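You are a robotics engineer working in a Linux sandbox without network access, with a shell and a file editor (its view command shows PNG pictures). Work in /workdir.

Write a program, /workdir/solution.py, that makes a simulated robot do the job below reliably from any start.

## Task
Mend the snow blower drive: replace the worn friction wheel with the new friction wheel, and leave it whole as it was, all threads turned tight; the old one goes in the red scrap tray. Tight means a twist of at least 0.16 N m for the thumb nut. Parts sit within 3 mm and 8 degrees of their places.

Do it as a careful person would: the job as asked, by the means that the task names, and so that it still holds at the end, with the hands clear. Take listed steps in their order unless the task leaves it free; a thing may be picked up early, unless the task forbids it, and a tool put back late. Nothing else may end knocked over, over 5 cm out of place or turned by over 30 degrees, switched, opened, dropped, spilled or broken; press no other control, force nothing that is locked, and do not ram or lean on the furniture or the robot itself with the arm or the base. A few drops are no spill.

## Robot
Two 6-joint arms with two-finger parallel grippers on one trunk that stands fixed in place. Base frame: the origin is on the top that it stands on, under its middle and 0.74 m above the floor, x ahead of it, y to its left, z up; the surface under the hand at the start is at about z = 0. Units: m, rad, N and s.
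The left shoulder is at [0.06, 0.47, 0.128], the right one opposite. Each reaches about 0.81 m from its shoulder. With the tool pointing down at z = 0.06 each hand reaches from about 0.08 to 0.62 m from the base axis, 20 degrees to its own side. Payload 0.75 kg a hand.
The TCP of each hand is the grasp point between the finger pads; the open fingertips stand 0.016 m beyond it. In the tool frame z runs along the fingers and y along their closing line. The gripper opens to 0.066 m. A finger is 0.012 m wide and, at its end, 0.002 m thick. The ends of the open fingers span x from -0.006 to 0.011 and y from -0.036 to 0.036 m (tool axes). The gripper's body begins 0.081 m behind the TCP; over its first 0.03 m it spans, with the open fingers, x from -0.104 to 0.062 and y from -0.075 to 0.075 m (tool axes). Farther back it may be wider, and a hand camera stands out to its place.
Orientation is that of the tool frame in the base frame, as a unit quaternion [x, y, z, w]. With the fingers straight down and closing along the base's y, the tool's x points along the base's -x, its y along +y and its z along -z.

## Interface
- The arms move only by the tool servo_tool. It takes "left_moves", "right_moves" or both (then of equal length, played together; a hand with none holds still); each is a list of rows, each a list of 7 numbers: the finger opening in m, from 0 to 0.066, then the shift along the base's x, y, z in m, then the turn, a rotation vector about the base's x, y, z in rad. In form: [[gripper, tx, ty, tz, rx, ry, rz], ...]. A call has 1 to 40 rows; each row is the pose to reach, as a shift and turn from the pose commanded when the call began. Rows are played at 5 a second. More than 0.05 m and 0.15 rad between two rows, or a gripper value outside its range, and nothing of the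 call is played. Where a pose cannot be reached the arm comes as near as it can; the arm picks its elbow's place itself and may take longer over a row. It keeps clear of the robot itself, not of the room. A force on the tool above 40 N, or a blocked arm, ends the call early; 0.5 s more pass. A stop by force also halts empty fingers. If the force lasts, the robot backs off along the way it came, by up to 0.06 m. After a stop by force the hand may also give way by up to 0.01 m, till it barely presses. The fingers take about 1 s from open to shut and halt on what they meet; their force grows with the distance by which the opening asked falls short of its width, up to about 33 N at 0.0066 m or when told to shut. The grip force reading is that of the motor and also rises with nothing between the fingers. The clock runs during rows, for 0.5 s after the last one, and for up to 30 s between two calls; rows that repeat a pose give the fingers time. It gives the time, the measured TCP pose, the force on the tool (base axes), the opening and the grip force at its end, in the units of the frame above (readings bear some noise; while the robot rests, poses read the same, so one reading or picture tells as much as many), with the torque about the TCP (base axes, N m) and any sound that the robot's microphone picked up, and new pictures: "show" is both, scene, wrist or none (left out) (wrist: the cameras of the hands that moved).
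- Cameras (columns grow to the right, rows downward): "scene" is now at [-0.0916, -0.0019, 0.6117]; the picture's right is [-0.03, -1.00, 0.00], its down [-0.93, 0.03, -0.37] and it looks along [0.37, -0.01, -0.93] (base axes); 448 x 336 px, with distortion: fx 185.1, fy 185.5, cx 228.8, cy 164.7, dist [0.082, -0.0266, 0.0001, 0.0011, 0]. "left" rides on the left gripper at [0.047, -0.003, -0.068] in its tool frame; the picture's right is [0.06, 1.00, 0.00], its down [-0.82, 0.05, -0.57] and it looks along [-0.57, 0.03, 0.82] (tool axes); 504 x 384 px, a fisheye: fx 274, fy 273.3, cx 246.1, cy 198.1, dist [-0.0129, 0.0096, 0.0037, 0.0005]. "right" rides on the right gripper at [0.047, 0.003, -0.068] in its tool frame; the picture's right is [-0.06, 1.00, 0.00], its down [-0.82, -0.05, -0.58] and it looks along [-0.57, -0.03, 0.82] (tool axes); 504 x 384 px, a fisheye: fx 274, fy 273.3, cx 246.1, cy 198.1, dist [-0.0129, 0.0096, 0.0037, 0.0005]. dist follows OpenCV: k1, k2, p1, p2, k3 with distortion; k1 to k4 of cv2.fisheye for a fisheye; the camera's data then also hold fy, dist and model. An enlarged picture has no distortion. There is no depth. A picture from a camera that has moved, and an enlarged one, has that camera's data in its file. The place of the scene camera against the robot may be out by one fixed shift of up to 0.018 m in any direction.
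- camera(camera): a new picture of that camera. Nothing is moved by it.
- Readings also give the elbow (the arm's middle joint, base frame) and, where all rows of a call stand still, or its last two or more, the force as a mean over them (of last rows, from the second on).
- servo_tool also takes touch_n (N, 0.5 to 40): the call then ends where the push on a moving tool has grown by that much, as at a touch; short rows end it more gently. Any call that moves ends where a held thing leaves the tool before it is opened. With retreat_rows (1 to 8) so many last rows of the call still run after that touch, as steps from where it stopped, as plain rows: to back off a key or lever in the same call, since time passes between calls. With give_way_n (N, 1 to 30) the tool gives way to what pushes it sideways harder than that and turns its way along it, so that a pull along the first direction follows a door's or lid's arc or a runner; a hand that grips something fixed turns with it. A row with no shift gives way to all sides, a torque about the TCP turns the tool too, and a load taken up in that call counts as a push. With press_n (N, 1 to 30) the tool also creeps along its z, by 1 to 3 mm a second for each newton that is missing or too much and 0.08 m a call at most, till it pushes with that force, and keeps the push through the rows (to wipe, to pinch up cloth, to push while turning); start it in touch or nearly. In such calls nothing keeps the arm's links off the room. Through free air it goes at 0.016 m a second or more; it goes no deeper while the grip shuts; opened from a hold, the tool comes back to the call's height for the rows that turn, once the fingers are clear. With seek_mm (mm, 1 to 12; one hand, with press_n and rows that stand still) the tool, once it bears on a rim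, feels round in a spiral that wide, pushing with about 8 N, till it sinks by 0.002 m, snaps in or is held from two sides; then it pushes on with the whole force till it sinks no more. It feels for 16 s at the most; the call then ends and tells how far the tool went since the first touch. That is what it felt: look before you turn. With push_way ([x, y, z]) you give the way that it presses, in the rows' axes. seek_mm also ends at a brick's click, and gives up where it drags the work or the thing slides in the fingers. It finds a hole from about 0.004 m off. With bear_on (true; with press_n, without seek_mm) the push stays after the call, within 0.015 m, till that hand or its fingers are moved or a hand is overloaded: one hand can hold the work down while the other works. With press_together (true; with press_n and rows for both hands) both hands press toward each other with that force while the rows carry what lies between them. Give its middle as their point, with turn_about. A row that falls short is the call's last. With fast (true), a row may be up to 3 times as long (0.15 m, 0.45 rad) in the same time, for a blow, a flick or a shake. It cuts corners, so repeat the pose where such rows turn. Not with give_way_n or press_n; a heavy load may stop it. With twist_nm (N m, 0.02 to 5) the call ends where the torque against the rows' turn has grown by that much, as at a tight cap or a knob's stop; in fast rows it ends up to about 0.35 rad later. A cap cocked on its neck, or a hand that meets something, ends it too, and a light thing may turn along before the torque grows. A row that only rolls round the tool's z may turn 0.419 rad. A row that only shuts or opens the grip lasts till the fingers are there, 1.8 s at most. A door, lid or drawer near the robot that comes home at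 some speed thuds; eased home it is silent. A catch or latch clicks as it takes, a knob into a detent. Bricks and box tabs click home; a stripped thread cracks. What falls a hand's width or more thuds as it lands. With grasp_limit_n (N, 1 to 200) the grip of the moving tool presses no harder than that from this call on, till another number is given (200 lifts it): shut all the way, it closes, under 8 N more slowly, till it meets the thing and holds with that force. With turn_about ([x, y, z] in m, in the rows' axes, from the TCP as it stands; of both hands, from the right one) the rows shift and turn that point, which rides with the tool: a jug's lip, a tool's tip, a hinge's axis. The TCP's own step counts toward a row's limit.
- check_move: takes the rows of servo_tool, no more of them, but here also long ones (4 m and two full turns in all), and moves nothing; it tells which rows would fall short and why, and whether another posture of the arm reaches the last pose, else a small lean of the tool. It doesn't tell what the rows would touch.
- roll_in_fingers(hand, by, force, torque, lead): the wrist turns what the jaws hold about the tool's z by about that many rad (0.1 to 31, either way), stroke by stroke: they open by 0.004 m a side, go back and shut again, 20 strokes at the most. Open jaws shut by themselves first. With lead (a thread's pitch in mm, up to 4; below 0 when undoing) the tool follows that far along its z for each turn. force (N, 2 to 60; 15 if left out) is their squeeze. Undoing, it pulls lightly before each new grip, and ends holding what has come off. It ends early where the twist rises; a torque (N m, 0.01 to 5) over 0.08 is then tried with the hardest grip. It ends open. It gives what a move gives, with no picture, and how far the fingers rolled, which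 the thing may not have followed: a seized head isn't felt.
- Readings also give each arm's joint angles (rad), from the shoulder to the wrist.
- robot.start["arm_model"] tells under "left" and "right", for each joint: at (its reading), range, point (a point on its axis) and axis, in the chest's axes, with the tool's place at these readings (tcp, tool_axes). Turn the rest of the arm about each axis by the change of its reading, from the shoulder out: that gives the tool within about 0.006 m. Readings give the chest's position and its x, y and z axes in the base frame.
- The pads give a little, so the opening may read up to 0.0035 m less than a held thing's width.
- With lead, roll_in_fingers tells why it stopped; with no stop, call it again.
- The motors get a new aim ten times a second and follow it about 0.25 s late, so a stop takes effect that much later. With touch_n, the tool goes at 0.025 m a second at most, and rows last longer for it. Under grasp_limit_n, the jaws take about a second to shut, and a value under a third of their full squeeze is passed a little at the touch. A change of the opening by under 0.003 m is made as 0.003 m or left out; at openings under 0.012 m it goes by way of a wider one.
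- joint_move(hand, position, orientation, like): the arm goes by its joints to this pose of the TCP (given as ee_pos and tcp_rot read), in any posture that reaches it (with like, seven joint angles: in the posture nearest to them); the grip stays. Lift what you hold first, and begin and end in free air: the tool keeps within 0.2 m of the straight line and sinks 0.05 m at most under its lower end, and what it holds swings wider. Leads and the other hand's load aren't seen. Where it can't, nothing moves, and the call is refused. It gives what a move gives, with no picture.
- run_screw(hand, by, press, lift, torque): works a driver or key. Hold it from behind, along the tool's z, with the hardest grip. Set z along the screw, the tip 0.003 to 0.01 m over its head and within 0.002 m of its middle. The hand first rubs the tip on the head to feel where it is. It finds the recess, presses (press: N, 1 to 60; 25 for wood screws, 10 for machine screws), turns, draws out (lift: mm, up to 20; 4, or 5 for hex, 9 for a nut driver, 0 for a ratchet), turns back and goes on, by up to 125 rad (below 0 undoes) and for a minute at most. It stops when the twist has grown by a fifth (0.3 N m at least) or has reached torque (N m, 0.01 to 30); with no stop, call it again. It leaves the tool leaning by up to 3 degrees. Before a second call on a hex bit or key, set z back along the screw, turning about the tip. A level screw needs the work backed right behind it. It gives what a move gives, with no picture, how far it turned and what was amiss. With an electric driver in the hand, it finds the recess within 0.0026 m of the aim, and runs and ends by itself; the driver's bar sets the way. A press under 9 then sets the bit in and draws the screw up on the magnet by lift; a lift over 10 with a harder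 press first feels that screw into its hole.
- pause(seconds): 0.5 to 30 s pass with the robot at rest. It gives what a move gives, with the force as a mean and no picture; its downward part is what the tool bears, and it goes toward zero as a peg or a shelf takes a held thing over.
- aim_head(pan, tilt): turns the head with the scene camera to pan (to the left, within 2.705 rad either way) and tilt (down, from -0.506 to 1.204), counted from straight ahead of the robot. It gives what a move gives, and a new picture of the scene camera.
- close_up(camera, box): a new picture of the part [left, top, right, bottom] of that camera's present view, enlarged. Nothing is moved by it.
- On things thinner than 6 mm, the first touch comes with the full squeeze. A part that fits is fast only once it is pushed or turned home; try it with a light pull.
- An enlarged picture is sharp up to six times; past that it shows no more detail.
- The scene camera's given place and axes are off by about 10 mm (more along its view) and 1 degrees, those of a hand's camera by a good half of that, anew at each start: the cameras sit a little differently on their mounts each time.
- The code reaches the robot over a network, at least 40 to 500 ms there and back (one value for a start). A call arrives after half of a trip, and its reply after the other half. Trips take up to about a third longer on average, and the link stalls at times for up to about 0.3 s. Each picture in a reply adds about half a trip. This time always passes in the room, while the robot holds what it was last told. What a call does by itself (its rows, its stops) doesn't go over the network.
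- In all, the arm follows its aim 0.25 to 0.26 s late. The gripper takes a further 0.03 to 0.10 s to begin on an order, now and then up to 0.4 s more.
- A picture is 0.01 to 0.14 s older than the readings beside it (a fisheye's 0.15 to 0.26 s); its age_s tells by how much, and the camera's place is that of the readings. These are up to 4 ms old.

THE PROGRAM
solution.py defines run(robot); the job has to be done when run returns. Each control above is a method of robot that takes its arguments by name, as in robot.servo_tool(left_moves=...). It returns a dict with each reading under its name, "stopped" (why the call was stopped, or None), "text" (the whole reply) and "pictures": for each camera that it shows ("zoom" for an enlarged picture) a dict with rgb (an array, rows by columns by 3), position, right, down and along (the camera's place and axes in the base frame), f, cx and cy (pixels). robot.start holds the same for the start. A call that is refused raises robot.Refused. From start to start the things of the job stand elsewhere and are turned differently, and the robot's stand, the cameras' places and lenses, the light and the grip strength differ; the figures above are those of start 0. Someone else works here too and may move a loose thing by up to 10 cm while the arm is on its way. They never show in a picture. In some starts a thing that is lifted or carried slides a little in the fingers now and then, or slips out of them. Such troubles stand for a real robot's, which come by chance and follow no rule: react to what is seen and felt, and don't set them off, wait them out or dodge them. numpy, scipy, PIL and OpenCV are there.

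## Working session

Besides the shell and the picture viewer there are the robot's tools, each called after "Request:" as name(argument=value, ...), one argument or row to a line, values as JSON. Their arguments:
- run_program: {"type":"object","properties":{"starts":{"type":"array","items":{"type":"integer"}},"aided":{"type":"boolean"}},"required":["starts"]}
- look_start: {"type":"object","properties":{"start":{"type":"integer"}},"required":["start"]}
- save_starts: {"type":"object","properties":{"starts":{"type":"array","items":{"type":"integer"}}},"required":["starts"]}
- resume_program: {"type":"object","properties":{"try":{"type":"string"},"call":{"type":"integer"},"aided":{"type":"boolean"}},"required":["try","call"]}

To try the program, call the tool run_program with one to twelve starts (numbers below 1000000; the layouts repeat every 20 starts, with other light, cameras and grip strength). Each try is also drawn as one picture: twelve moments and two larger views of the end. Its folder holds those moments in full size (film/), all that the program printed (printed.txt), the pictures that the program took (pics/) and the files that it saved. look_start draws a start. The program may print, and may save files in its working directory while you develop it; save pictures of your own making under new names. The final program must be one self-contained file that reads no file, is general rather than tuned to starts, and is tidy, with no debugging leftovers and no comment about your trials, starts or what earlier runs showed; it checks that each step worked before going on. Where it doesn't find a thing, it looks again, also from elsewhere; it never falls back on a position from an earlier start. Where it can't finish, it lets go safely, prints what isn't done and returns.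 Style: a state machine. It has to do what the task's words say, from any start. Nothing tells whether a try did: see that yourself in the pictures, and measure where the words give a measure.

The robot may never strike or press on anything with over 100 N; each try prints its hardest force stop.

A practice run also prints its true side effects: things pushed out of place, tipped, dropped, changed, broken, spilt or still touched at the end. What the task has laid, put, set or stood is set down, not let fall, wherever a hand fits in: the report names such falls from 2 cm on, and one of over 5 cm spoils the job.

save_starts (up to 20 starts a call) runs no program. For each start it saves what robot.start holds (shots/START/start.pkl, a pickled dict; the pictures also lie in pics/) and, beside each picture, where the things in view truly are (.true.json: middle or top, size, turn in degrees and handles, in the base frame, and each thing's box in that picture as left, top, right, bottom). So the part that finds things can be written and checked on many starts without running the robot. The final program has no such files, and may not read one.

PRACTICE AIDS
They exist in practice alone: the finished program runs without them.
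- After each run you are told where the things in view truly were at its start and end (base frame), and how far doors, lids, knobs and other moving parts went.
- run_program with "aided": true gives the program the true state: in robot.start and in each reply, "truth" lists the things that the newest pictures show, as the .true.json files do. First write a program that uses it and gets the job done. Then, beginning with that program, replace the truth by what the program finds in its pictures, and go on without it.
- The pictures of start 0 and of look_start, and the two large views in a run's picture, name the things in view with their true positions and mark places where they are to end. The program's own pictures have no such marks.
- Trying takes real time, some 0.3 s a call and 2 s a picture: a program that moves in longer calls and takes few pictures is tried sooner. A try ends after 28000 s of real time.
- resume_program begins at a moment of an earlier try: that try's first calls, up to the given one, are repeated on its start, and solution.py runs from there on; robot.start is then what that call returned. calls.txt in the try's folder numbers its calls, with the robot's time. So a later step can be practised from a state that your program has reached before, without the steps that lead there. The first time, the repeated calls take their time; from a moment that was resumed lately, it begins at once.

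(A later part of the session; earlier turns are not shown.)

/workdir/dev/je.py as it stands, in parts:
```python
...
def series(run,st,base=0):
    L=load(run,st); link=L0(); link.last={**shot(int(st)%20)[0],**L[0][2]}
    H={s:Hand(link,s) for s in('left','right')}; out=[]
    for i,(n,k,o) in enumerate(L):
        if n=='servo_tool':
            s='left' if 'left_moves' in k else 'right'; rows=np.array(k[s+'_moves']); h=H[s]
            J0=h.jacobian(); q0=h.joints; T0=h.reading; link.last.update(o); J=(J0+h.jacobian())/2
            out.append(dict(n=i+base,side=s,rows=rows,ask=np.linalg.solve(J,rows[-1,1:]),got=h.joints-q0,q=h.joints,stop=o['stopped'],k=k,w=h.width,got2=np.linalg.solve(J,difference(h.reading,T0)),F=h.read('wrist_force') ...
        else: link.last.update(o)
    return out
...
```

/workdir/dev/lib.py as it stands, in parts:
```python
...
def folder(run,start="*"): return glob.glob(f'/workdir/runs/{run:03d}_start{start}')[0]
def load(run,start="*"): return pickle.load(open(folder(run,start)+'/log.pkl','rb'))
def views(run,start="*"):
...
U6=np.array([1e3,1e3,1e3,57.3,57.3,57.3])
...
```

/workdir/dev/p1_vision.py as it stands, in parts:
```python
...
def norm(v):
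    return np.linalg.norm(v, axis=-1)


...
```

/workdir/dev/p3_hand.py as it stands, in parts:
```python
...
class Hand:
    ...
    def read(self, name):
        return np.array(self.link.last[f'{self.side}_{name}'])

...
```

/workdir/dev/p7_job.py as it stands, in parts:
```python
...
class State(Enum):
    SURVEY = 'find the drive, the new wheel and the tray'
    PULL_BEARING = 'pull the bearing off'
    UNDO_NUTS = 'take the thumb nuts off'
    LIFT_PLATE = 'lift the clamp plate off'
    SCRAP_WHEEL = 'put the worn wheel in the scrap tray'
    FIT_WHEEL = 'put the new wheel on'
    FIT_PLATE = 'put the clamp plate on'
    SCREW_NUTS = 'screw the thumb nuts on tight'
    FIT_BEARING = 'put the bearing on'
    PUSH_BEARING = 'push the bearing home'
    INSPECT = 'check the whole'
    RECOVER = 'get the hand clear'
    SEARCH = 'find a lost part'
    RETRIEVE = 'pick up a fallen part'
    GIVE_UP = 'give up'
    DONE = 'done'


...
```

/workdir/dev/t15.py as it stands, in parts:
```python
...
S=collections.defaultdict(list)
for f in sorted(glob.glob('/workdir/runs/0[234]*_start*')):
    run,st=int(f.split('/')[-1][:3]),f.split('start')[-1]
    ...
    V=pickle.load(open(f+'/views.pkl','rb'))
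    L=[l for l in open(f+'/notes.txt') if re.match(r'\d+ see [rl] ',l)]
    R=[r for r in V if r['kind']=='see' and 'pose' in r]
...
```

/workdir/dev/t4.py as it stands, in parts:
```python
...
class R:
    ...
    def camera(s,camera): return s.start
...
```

View /workdir/pics/m.png

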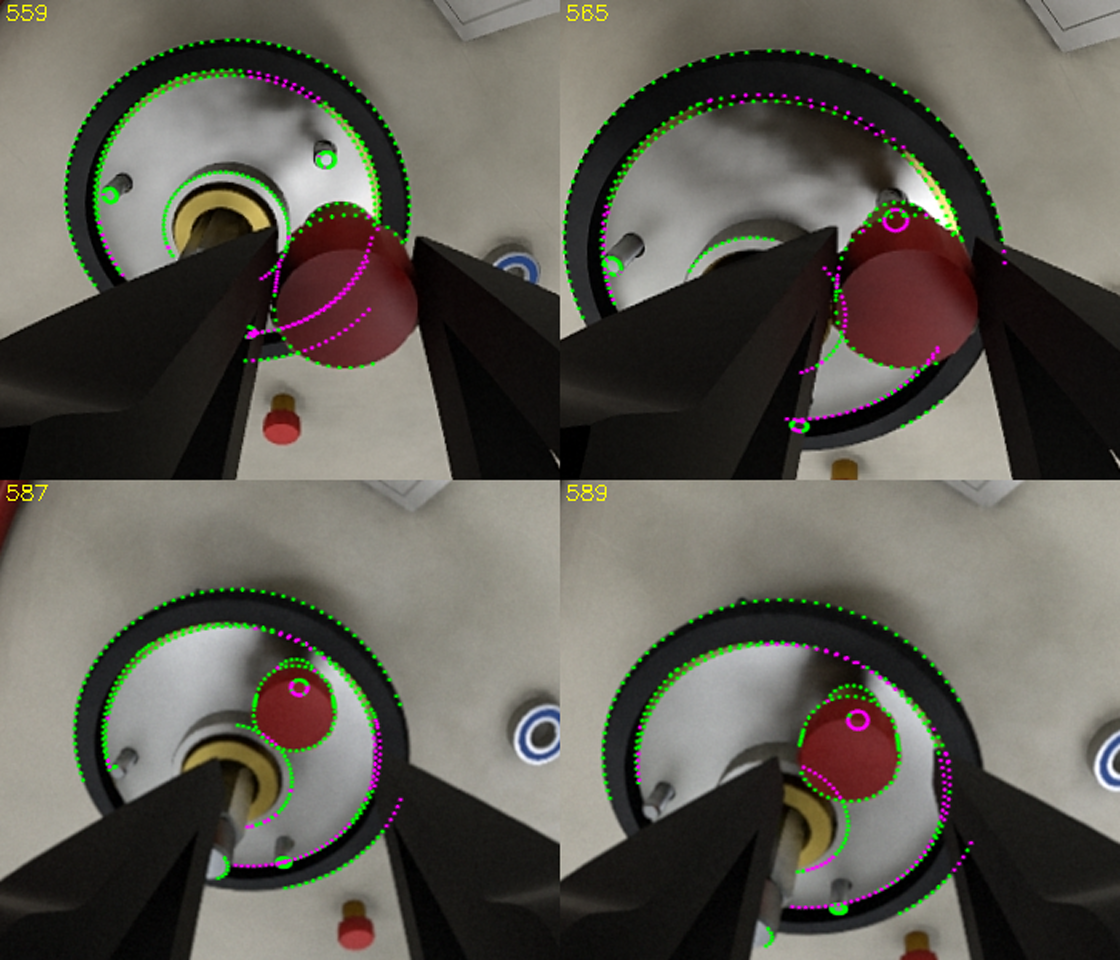

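```bash
cd /workdir; cat > solution.py <<'E'
def run(robot):
    s=robot.start
    print([l for l in s['text'].split('\n') if not l.startswith(('left','chest','head'))])
    r=robot.camera(camera='right')
    print([(t['centre'],t['yaw'],t['tilt']) for t in r['truth'] if t['name']=='thumb nut'])
E
```

```text
(no output)
```

Request:
resume_program(
  try="039_start47",
  call=540,
  aided=true,
)

```text
start 47: the program ran to its end; ended at 884 s after 1 calls; force stops 0; side effects: none; picture: runs/042_start47/film.png
truly, at the start (base frame, m): new friction wheel middle [0.236, -0.288, 0.012], turned 33.0 degrees; clamp plate middle [0.29, 0.0, 0.061], turned -90.0 degrees; thumb nut middle [0.34, 0.0, 0.073], turned -90.0 degrees; thumb nut middle [0.265, 0.043, 0.073], turned -90.0 degrees; thumb nut middle [0.265, -0.043, 0.073], turned -90.0 degrees; ball bearing middle [0.29, 0.0, 0.111], turned -90.0 degrees; worn friction wheel middle [0.29, 0.0, 0.062], turned -90.0 degrees; scrap top [0.28, 0.27, 0.004], turned -90.0 degrees; leaflet middle [0.507, 0.214, 0.133], turned -86.0 degrees; red scrap tray middle [0.28, 0.27, 0.013], turned -90.0 degrees
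truly, at the end (base frame, m): new friction wheel middle [0.291, -0.001, 0.062], turned 30.0 degrees; clamp plate middle [0.291, -0.001, 0.061], turned -90.0 degrees; thumb nut middle [0.34, 0.0, 0.08], turned -70.0 degrees; thumb nut middle [0.349, 0.567, 0.017], turned -6.0 degrees; thumb nut middle [0.2, -0.147, 0.017], turned -91.0 degrees; ball bearing middle [0.386, -0.141, 0.006], turned -132.0 degrees; worn friction wheel middle [0.278, 0.265, 0.016], turned -122.0 degrees; scrap top [0.28, 0.27, 0.004], turned -90.0 degrees; leaflet middle [0.507, 0.214, 0.133], turned -86.0 degrees; red scrap tray middle [0.28, 0.27, 0.013], turned -90.0 degrees
['time: 884.0', 'right_ee_pos: [0.3387, 0.0043, 0.101]', 'right_tcp_rot: [0.933, 0.36, 0.025, 0.002]', 'right_wrist_force: [3.0, 4.8, 0.4]', 'right_torque: [-0.04, -0.01, 0.04]', 'right_width: 0.0349', 'right_grasp_force: 0.0', 'right_joint angles: [1.052, 0.723, 0.0, 0.892, -0.035, 1.491, -2.824]', 'right_elbow: [0.1802, -0.259, 0.3141]', "right joints allow a turn about the tool's z of: [5.76, -0.175]"]
[([0.34, 0.0, 0.08], -70.0, 0), ([0.349, 0.567, 0.017], -6.0, 0), ([0.2, -0.147, 0.017], -91.0, 0)]
```

Request:
resume_program(
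  try="039_start47",
  call=541,
  aided=true,
)

```text
start 47: the program ran to its end; ended at 886 s after 1 calls; force stops 0; side effects: fw nut0 is still touched; picture: runs/043_start47/film.png
truly, at the start (base frame, m): new friction wheel middle [0.236, -0.288, 0.012], turned 33.0 degrees; clamp plate middle [0.29, 0.0, 0.061], turned -90.0 degrees; thumb nut middle [0.34, 0.0, 0.073], turned -90.0 degrees; thumb nut middle [0.265, 0.043, 0.073], turned -90.0 degrees; thumb nut middle [0.265, -0.043, 0.073], turned -90.0 degrees; ball bearing middle [0.29, 0.0, 0.111], turned -90.0 degrees; worn friction wheel middle [0.29, 0.0, 0.062], turned -90.0 degrees; scrap top [0.28, 0.27, 0.004], turned -90.0 degrees; leaflet middle [0.507, 0.214, 0.133], turned -86.0 degrees; red scrap tray middle [0.28, 0.27, 0.013], turned -90.0 degrees
truly, at the end (base frame, m): new friction wheel middle [0.291, -0.001, 0.062], turned 30.0 degrees; clamp plate middle [0.291, -0.001, 0.061], turned -90.0 degrees; thumb nut middle [0.34, -0.003, 0.088], turned -159.0 degrees; thumb nut middle [0.349, 0.567, 0.017], turned -6.0 degrees; thumb nut middle [0.2, -0.147, 0.017], turned -91.0 degrees; ball bearing middle [0.386, -0.141, 0.006], turned -132.0 degrees; worn friction wheel middle [0.278, 0.265, 0.016], turned -122.0 degrees; scrap top [0.28, 0.27, 0.004], turned -90.0 degrees; leaflet middle [0.507, 0.214, 0.133], turned -86.0 degrees; red scrap tray middle [0.28, 0.27, 0.013], turned -90.0 degrees
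['time: 886.2', 'right_ee_pos: [0.3378, 0.0034, 0.1088]', 'right_tcp_rot: [0.918, -0.396, 0.024, -0.013]', 'right_wrist_force: [-2.6, -5.3, -1.6]', 'right_torque: [0.03, 0.0, 0.06]', 'right_width: 0.0256', 'right_grasp_force: 33.2', 'right_joint angles: [1.056, 0.721, 0.0, 0.869, -0.045, 1.522, -1.271]', 'right_elbow: [0.1792, -0.259, 0.3141]', "right joints allow a turn about the tool's z of: [4.189, -1.745]"]
[([0.34, -0.003, 0.088], -159.0, 1), ([0.349, 0.567, 0.017], -6.0, 0), ([0.2, -0.147, 0.017], -91.0, 0)]
```

Request:
resume_program(
  try="039_start47",
  call=542,
  aided=true,
)

```text
start 47: the program ran to its end; ended at 888 s after 1 calls; force stops 0; side effects: none; picture: runs/044_start47/film.png
truly, at the start (base frame, m): new friction wheel middle [0.236, -0.288, 0.012], turned 33.0 degrees; clamp plate middle [0.29, 0.0, 0.061], turned -90.0 degrees; thumb nut middle [0.34, 0.0, 0.073], turned -90.0 degrees; thumb nut middle [0.265, 0.043, 0.073], turned -90.0 degrees; thumb nut middle [0.265, -0.043, 0.073], turned -90.0 degrees; ball bearing middle [0.29, 0.0, 0.111], turned -90.0 degrees; worn friction wheel middle [0.29, 0.0, 0.062], turned -90.0 degrees; scrap top [0.28, 0.27, 0.004], turned -90.0 degrees; leaflet middle [0.507, 0.214, 0.133], turned -86.0 degrees; red scrap tray middle [0.28, 0.27, 0.013], turned -90.0 degrees
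truly, at the end (base frame, m): new friction wheel middle [0.291, -0.001, 0.062], turned 30.0 degrees; clamp plate middle [0.291, -0.001, 0.061], turned -90.0 degrees; thumb nut middle [0.321, -0.025, 0.07], turned -23.0 degrees; thumb nut middle [0.349, 0.567, 0.017], turned -6.0 degrees; thumb nut middle [0.2, -0.147, 0.017], turned -91.0 degrees; ball bearing middle [0.386, -0.141, 0.006], turned -132.0 degrees; worn friction wheel middle [0.278, 0.265, 0.016], turned -122.0 degrees; scrap top [0.28, 0.27, 0.004], turned -90.0 degrees; leaflet middle [0.507, 0.214, 0.133], turned -86.0 degrees; red scrap tray middle [0.28, 0.27, 0.013], turned -90.0 degrees
['time: 888.3', 'right_ee_pos: [0.3388, 0.0058, 0.104]', 'right_tcp_rot: [0.933, 0.36, 0.029, 0.001]', 'right_wrist_force: [2.4, 4.0, 0.5]', 'right_torque: [-0.03, -0.01, 0.0]', 'right_width: 0.0356', 'right_grasp_force: 0.0', 'right_joint angles: [1.056, 0.721, 0.0, 0.885, -0.04, 1.491, -2.82]', 'right_elbow: [0.1802, -0.259, 0.3141]', "right joints allow a turn about the tool's z of: [5.76, -0.175]"]
[([0.321, -0.025, 0.07], -23.0, 90), ([0.349, 0.567, 0.017], -6.0, 0), ([0.2, -0.147, 0.017], -91.0, 0)]
```

```bash
cd /workdir/dev; cat > t17.py <<'E'
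from lib import *
import re,ast
rows=[]
for f in sorted(glob.glob('/workdir/runs/0[234]*_start*')):
    run,st=int(f.split('/')[-1][:3]),f.split('start')[-1]
    if run not in (24,27,38,40): continue
    log=pickle.load(open(f+'/log.pkl','rb')); L=open(f+'/notes.txt').read().split('\n'); state=''; k=0
    for l in L:
        if '===' in l: state=l.split()[3]; k=0
        if ' stroke ' in l and state=='SCREW_NUTS':
            n=int(l.split()[0]); k+=1
            if k>1: continue
            a=log[n][1]; side='left' if 'left_moves' in a else 'right'; R=np.array(a[side+'_moves'])
            b,c,d=log[n-1][2],log[n][2],log[n+1][2]
            dp=(np.array(c[side+'_ee_pos'])-b[side+'_ee_pos'])*1e3; dq=np.array(c[side+'_joint angles'])-b[side+'_joint angles']
            t=ast.literal_eval(l[l.index('[(['):])
            rows.append((dp[2],f"{run}/{st} {n} {side[0]} dp{np.round(dp,1)} fix{np.round(R[0,1:]*U6,1)} elbow {b[side+'_joint angles'][3]:.2f} dq{np.round(dq[[0,1,3,4,5]]*1e3)} F{c[side+'_wrist_force']} nut z {t[0][0][2]} back {(d[side+'_ee_pos'][2]-b[side+'_ee_pos'][2])*1e3:.1f}"))
rows.sort(key=lambda r:-r[0]); print(len(rows), np.round([r[0] for r in rows],1))
for r in rows[:12]: print(re.sub(r'\s+',' ',r[1]))
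E
python3 t17.py
```

```text
78 [ 8.7  5.8  1.8  1.3  0.   0.  -0.1 -0.2 -0.3 -0.3 -0.4 -0.4 -0.4 -0.4 -0.4 -0.4 -0.5 -0.5 -0.5 -0.5 -0.5 -0.5 -0.5 -0.6 -0.6 -0.6 -0.7 -0.7 -0.7 -0.8 -0.8 -0.8 -0.8
 -0.9 -0.9 -0.9 -1.  -1.  -1.  -1.  -1.1 -1.1 -1.1 -1.1 -1.2 -1.2 -1.3 -1.3 -1.3 -1.3 -1.4 -1.4 -1.4 -1.4 -1.4 -1.5 -1.5 -1.5 -1.5 -1.6 -1.6 -1.6 -1.7 -1.7 -1.8 -1.8
 -1.8 -2.  -2.1 -2.1 -2.2 -2.3 -2.5 -2.8 -3.2 -3.7 -3.8 -4.3]
27/18 700 r dp[-1. -0.7 8.7] fix[ 0.1 0.5 0.6 -0.6 0.1 -0.1] elbow 1.00 dq[ 5. 4. -35. -7. 43.] F[-1.5, -1.3, 0.1] nut z 0.088 back 5.5
24/11 739 r dp[-1.4 -0.3 5.8] fix[-0.1 0.4 2. -0.6 0.1 -0.2] elbow 1.03 dq[ 4. 0. -21. -6. 26.] F[0.6, 1.4, 0.5] nut z 0.086 back 5.7
24/9 555 l dp[-0.5 1.3 1.8] fix[ 0.1 0. -0.2 0.4 0.5 0.1] elbow 1.23 dq[ 0. 0. -7. 2. 14.] F[-0.3, 2.1, 0.2] nut z 0.082 back 1.8
24/11 589 r dp[-1.1 3.7 1.3] fix[ 0.3 0.8 0.1 -0.7 0.5 0. ] elbow 1.13 dq[ 3. 16. -33. 3. 26.] F[0.6, 1.9, -0.3] nut z 0.08 back -2.4
24/1 555 r dp[-0.4 2.2 0. ] fix[ 0.2 0.4 -1.1 0.3 -0.2 0. ] elbow 0.87 dq[ 3. -14. 22. -5. -33.] F[3.2, 8.9, 0.5] nut z 0.08 back 1.0
40/47 551 l dp[0.9 0.2 0. ] fix[ 0.5 -0.1 -0.8 0.1 -0. 0.3] elbow 0.88 dq[ -5. -13. 21. 9. -25.] F[1.3, -4.4, 3.1] nut z 0.08 back 3.9
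24/7 553 l dp[-0.3 0.9 -0.1] fix[ 0.1 0. -0.2 0.4 0.3 0.4] elbow 0.91 dq[-2. -7. 14. 5. -8.] F[3.1, -1.9, 4.1] nut z 0.08 back 1.7
38/31 646 r dp[-0.5 0.5 -0.2] fix[-0.2 0.4 0.3 -0.6 0.1 -0. ] elbow 1.01 dq[ 6. -7. 14. -11. -19.] F[1.0, 2.6, -0.4] nut z 0.08 back 4.2
24/6 635 r dp[ 0.5 2.4 -0.3] fix[ 0.2 0.7 -1. -0.3 -0.1 -0.2] elbow 1.11 dq[ -3. 9. -16. 14. 9.] F[-2.4, -2.1, 2.2] nut z 0.08 back -2.0
40/44 535 r dp[-0.3 2.2 -0.3] fix[-0.2 0.5 -0.9 -0.5 -0.1 0.1] elbow 1.07 dq[ 6. 12. -19. -7. 14.] F[0.7, 1.4, -0.2] nut z 0.08 back -4.6
24/14 540 r dp[-0.2 0.9 -0.4] fix[ 0.1 0.3 -0.8 -0.1 -0. -0. ] elbow 1.20 dq[ -7. -16. 29. 19. -40.] F[3.0, 3.5, 9.3] nut z 0.08 back -4.9
24/4 540 r dp[ 0.5 0.1 -0.4] fix[ 0.5 0.1 -1.1 -0.4 0.2 0. ] elbow 1.06 dq[-2. -2. 6. 4. -7.] F[2.8, 1.0, 3.0] nut z 0.08 back -0.5
```

```bash
cd /workdir/dev; cat > t18.py <<'E'
from lib import *
for run,st,a,b in ((27,18,693,706),(24,11,733,743),(24,11,121,128)):
    log=load(run,st); cum=np.zeros(3)
    for n in range(a,b):
        name,k,o=log[n]
        if name!='servo_tool': continue
        side='left' if 'left_moves' in k else 'right'; R=np.array(k[side+'_moves']); cum+=R[-1,1:4]
        print(n,len(R),'g%.0f'%(R[-1,0]*1e3),np.round(R[-1,1:]*U6,1),'cum',np.round(cum*1e3,1),'p',np.round(np.array(o[side+'_ee_pos'])*1e3,1),'lag',np.round((np.array(o[side+'_ee_pos'])-cum)[2]*1e3,1),'F',o[side+'_wrist_force'],'q',np.array(o[side+'_joint angles'])[[1,3,5]],'t%.1f'%(o['time']-log[n-1][2]['time']))
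    print()
E
python3 t18.py | sed -E 's/ +/ /g'
```

```text
Traceback (most recent call last):
  File "/workdir/dev/t18.py", line 8, in <module>
    print(n,len(R),'g%.0f'%(R[-1,0]*1e3),np.round(R[-1,1:]*U6,1),'cum',np.round(cum*1e3,1),'p',np.round(np.array(o[side+'_ee_pos'])*1e3,1),'lag',np.round((np.array(o[side+'_ee_pos'])-cum)[2]*1e3,1),'F',o[side+'_wrist_force'],'q',np.array(o[side+'_joint angles'])[[1,3,5]],'t%.1f'%(o['time']-log[n-1][2]['time']))
                                                                                                                                                                                                                                                                                                   ~~~~~~~~~~~^^^^^^^^
KeyError: 'time'
```

```bash
cd /workdir/dev; sed -i "s/log\[n-1\]\[2\]\['time'\]/log[n-1][2].get('time',o['time'])/" t18.py; python3 t18.py | sed -E 's/ +/ /g'
```

```text
694 4 g35 [ -0.2 -1. -11.6 -0. -0. -0. ] cum [ -0.2 -1. -11.6] p [216.9 41.1 114.4] lag 126.0 F [1.5, 5.5, 0.0] q [0.684 0.918 1.545] t0.0
695 4 g35 [-0.5 -1.7 -7.1 0. 0. 0. ] cum [ -0.7 -2.7 -18.8] p [216.1 38.5 107. ] lag 125.8 F [1.2, 3.8, -0.2] q [0.672 0.962 1.513] t1.7
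696 4 g35 [ 0.3 0.9 -3.8 0. 0. 0. ] cum [ -0.5 -1.8 -22.6] p [216.6 39.5 107. ] lag 129.6 F [0.9, 3.4, 0.6] q [0.672 0.962 1.506] t1.4
697 4 g35 [-0.2 -0.1 -3.8 0. 0. 0. ] cum [ -0.7 -1.9 -26.4] p [216.7 39.6 104.8] lag 131.2 F [1.0, 4.2, 0.5] q [0.672 0.97 1.496] t1.4
698 4 g35 [-0.4 -0.3 -2.8 0. 0. 0. ] cum [ -1.1 -2.2 -29.3] p [216.8 39.5 101.9] lag 131.2 F [1.4, 4.1, 0.8] q [0.67 0.983 1.485] t1.5
699 4 g35 [-2.7 0.5 -2.5 0. 0. 0.3] cum [ -3.7 -1.6 -31.8] p [216.2 38.5 96.4] lag 128.2 F [2.1, 3.9, 0.5] q [0.67 1. 1.47] t1.4
700 7 g0 [ 0.1 0.5 0.6 -2.6 2.5 -78.5] cum [ -3.6 -1.1 -31.2] p [215.2 37.8 105.1] lag 136.3 F [-1.5, -1.3, 0.1] q [0.674 0.965 1.513] t2.2
701 7 g35 [ 0. 0. 0. 2.2 -2. 77.7] cum [ -3.6 -1.1 -31.2] p [213.7 40.2 101.9] lag 133.1 F [0.9, 2.5, 1.4] q [0.674 0.976 1.492] t2.2
702 7 g0 [ 1.4 -0.3 -2.3 -2.7 2.4 -78.1] cum [ -2.3 -1.5 -33.5] p [216.3 42.2 101.3] lag 134.8 F [1.1, 5.4, -0.3] q [0.684 0.96 1.496] t2.4
703 7 g35 [ 0. 0. 0. 2.3 -1.9 77.8] cum [ -2.3 -1.5 -33.5] p [214.8 38.9 97.7] lag 131.2 F [0.6, 2.9, 0.5] q [0.684 0.97 1.499] t2.7
704 7 g0 [ 0.8 0.3 -0.4 -2.3 1.6 -77.9] cum [ -1.5 -1.2 -33.9] p [216.5 41.3 97.6] lag 131.5 F [-0.4, 1.4, -1.0] q [0.698 0.948 1.511] t2.2
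705 7 g35 [ 0. 0. 0. 2.3 -1.4 77.8] cum [ -1.5 -1.2 -33.9] p [214.4 39.2 92.8] lag 126.7 F [0.7, 1.1, -0.1] q [0.698 0.963 1.506] t2.2

733 4 g35 [-0.1 -0. -5.1 0. 0. 0. ] cum [-0.1 -0. -5.1] p [213.4 43. 102.5] lag 107.6 F [1.6, 4.2, 0.1] q [0.658 1.002 1.452] t1.4
734 4 g35 [-4.1 2.8 -2.5 0. 0. 0.5] cum [-4.2 2.8 -7.6] p [212.1 44. 103.7] lag 111.3 F [0.0, 1.5, 0.1] q [0.658 0.998 1.452] t1.4
735 4 g35 [ 4.9 -0.5 -2.5 -0. -0. -0.5] cum [ 0.7 2.2 -10.1] p [212.2 44.7 103.7] lag 113.8 F [-0.3, -0.6, -0.1] q [0.658 1. 1.449] t1.3
736 4 g35 [ 1.4 -0.3 -2.5 -0. -0. -0.1] cum [ 2.1 2. -12.6] p [213.5 45. 103.6] lag 116.2 F [0.3, -1.1, 0.1] q [0.658 0.998 1.445] t1.4
737 4 g35 [ 0. -0.6 -2.5 -0. -0. -0. ] cum [ 2.1 1.4 -15.1] p [214.6 46.2 103.4] lag 118.5 F [0.1, 1.9, 1.0] q [0.658 1. 1.435] t1.4
738 4 g35 [-5.2 -0.6 -2.5 0. 0. 0.5] cum [ -3.1 0.8 -17.6] p [213.8 43.9 95.2] lag 112.8 F [0.7, 3.3, 1.2] q [0.658 1.028 1.417] t1.3
739 7 g0 [ -0.1 0.4 2. -0.9 5.1 -80.4] cum [ -3.2 1.2 -15.6] p [212.4 43.6 101. ] lag 116.6 F [0.6, 1.4, 0.5] q [0.658 1.007 1.443] t2.2
740 7 g35 [ 0. 0. 0. 0.4 -4.5 79.6] cum [ -3.2 1.2 -15.6] p [211.5 42.3 100.9] lag 116.5 F [-0.9, -3.3, -0.3] q [0.658 1.009 1.45 ] t2.1
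741 7 g0 [ 1. 1.2 -1. -0.7 4.3 -79.9] cum [ -2.2 2.4 -16.6] p [213.1 45.9 100.6] lag 117.2 F [-0.2, -0.9, 0.2] q [0.67 0.986 1.452] t2.4
742 7 g35 [ 0. 0. 0. 0.5 -4. 79.7] cum [ -2.2 2.4 -16.6] p [211.6 45.3 99.4] lag 116.0 F [0.2, 1.1, 1.1] q [0.67 0.991 1.454] t2.2

121 8 g0 [-0.1 0.4 0.6 -1. -4.2 94.5] cum [-0.1 0.4 0.6] p [288.2 1.4 101.4] lag 100.8 F [1.1, 1.3, -1.8] q [0.621 1.07 1.435] t2.4
122 5 g0 [ 0. 0. 20. 0. 0. 0.] cum [-0.1 0.4 20.6] p [286.7 0.6 117.1] lag 96.5 F [-0.3, -1.4, -1.4] q [0.621 1.019 1.501] t1.5
123 5 g0 [ 0.1 0.2 28.4 0.9 -0.5 -0.1] cum [-0. 0.6 49. ] p [286.7 3.3 141.9] lag 92.9 F [0.0, -0.8, -1.4] q [0.62 0.937 1.573] t1.6
125 5 g0 [ 1. 2. 27.9 -0.4 0.2 -0.2] cum [ 0.9 2.6 77. ] p [287.3 5.1 183. ] lag 106.0 F [-3.0, -4.7, -1.9] q [0.627 0.789 1.696] t0.0
126 4 g0 [-16.3 -32.6 -2.1 -0. 1. -30.5] cum [-15.4 -30. 74.9] p [272.9 -25.4 174.3] lag 99.4 F [2.9, 4.7, 0.3] q [0.473 1.079 1.574] t1.4
127 4 g0 [-16.7 -33.1 -0.5 0.5 0.5 -30.5] cum [-32.1 -63.1 74.3] p [256.2 -57.5 177.2] lag 102.9 F [1.6, 4.2, 0.5] q [0.33 1.293 1.501] t1.3
```

```bash
cd /workdir/dev; cat > t19.py <<'E'
from lib import *
import re,ast
rel=[];fin=[]
for f in sorted(glob.glob('/workdir/runs/0[234]*_start*')):
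    run,st=int(f.split('/')[-1][:3]),f.split('start')[-1]
    if run not in (24,27,38,40): continue
    log=pickle.load(open(f+'/log.pkl','rb')); L=open(f+'/notes.txt').read().split('\n'); state=''
    for i,l in enumerate(L):
        if '===' in l: state=l.split()[3]
        if ' stroke ' in l and state=='UNDO_NUTS':
            n=int(l.split()[0]); r=float(l.split()[2])
            a=log[n][1]; side='left' if 'left_moves' in a else 'right'; R=np.array(a[side+'_moves'])
            after=r+1.25*norm(R[-1,4:])/2/np.pi
            dz=(log[n][2][side+'_ee_pos'][2]-log[n-1][2][side+'_ee_pos'][2])*1e3
            t=ast.literal_eval(l[l.index('[(['):])
            if after>7.0: (fin if ' pull ' in L[i+1] else rel).append((round(after,2),round(dz,1),t[0][0][2],t[0][2])+((float(L[i+1].split()[2]),) if ' pull ' in L[i+1] else ()))
print('released:',[tuple(map(float,x)) for x in sorted(rel)[-25:]]); print('pulled:',[tuple(map(float,x)) for x in sorted(fin)[:30]]); print([tuple(map(float,x)) for x in fin if x[-1]<8])
E
python3 t19.py
```

```text
released: [(7.29, 0.6, 0.08, 0.0), (7.29, 0.6, 0.08, 0.0), (7.29, 0.7, 0.08, 0.0), (7.29, 0.7, 0.08, 0.0), (7.29, 0.7, 0.08, 0.0), (7.29, 0.8, 0.08, 0.0), (7.33, 0.0, 0.08, 0.0), (7.33, 0.0, 0.08, 0.0), (7.33, 0.6, 0.08, 0.0), (7.35, -0.2, 0.08, 0.0), (7.35, 0.5, 0.08, 0.0), (7.37, 0.4, 0.08, 0.0), (7.37, 0.4, 0.08, 0.0), (7.38, 0.3, 0.08, 0.0), (7.39, 0.2, 0.08, 0.0), (7.4, 0.2, 0.08, 0.0), (7.41, -1.2, 0.08, 0.0), (7.42, 0.3, 0.08, 0.0), (7.43, 0.3, 0.08, 0.0), (7.45, 0.5, 0.08, 0.0), (7.45, 0.6, 0.08, 0.0), (7.46, 0.3, 0.08, 0.0), (7.46, 0.4, 0.08, 0.0), (7.47, -0.9, 0.08, 0.0), (7.47, 0.6, 0.08, 0.0)]
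pulled: [(7.5, 0.2, 0.08, 0.0, 0.0), (7.5, 0.2, 0.08, 0.0, 0.0), (7.52, 0.3, 0.08, 0.0, -0.1), (7.53, -0.2, 0.08, 0.0, 0.0), (7.53, 1.3, 0.08, 0.0, 0.0), (7.54, -0.1, 0.08, 0.0, 0.0), (7.54, 0.3, 0.08, 0.0, 0.0), (7.54, 0.4, 0.08, 0.0, 0.0), (7.55, 0.0, 0.08, 0.0, 0.0), (7.55, 0.5, 0.08, 0.0, -0.1), (7.56, 0.3, 0.08, 0.0, 0.0), (7.56, 0.3, 0.08, 0.0, 0.1), (7.56, 2.5, 0.082, 0.0, 15.0), (7.58, 2.7, 0.083, 0.0, 15.7), (7.6, -0.6, 0.08, 0.0, 0.0), (7.6, -0.1, 0.08, 0.0, 13.3), (7.62, -0.1, 0.08, 0.0, 11.8), (7.62, 2.2, 0.082, 0.0, 20.6), (7.63, 0.2, 0.08, 0.0, 10.1), (7.63, 0.3, 0.08, 0.0, 9.2), (7.63, 0.6, 0.08, 0.0, 9.3), (7.63, 0.6, 0.08, 0.0, 10.5), (7.63, 0.6, 0.08, 0.0, 13.1), (7.64, -0.6, 0.08, 0.0, 11.8), (7.64, -0.3, 0.08, 0.0, 11.6), (7.64, -0.2, 0.08, 0.0, 11.3), (7.64, 0.1, 0.08, 0.0, 9.8), (7.64, 0.2, 0.08, 0.0, 9.8), (7.64, 0.2, 0.08, 0.0, 10.5), (7.64, 0.2, 0.08, 0.0, 10.8)]
[(7.54, 0.3, 0.08, 0.0, 0.0), (7.52, 0.3, 0.08, 0.0, -0.1), (7.56, 0.3, 0.08, 0.0, 0.0), (7.53, -0.2, 0.08, 0.0, 0.0), (7.53, 1.3, 0.08, 0.0, 0.0), (7.54, 0.4, 0.08, 0.0, 0.0), (7.6, -0.6, 0.08, 0.0, 0.0), (7.55, 0.0, 0.08, 0.0, 0.0), (7.5, 0.2, 0.08, 0.0, 0.0), (7.55, 0.5, 0.08, 0.0, -0.1), (7.56, 0.3, 0.08, 0.0, 0.1), (7.5, 0.2, 0.08, 0.0, 0.0), (7.54, -0.1, 0.08, 0.0, 0.0)]
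```

```bash
cd /workdir/dev; cat > t20.py <<'E'
from lib import *
for f in sorted(glob.glob('/workdir/runs/0[234]*_start*')):
    run,st=int(f.split('/')[-1][:3]),f.split('start')[-1]
    if run not in (22,23,24,27,38,40): continue
    log=pickle.load(open(f+'/log.pkl','rb')); last={}; out=[]; drive=None; pos={}
    for n,(name,k,o) in enumerate(log):
        for s in('left','right'):
            if s+'_ee_pos' in o: pos[s]=np.array(o[s+'_ee_pos'])
        T=[t for t in o.get('truth',[]) if 'centre' in t and t['name']!='scrap']
        cnt=Counter(t['name'] for t in T)
        for i,t in enumerate(T):
            if t['name']=='clamp plate' and drive is None: drive=np.array(t['centre'][:2])
            if t['name']=='thumb nut':
                if cnt['thumb nut']<3: continue
                key=('nut',[u for u in T if u['name']=='thumb nut'].index(t))
            else: key=t['name']
            c=np.array(t['centre'])
            if key in last:
                p,m=last[key]; d=norm((c-p)[:2])
                if d>0.012 and abs(c[2]-p[2])<0.002 and (c[2]<0.02 or key=='leaflet') and n-m<30: out.append(f"{key} n{m}-{n} d{d*1e3:.0f} r{norm(p[:2]-drive)*1e3:.0f}->{norm(c[:2]-drive)*1e3:.0f} hand{min(norm(q-p) for q in pos.values())*1e3:.0f}")
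            last[key]=c,n
    if out: print(run,st,out)
E
python3 t20.py
```

```text
24 9 ['new friction wheel n391-392 d57 r351->370 hand70']
40 44 ['clamp plate n438-439 d53 r340->375 hand70']
40 49 ["('nut', 1) n635-636 d74 r527->561 hand44"]
```

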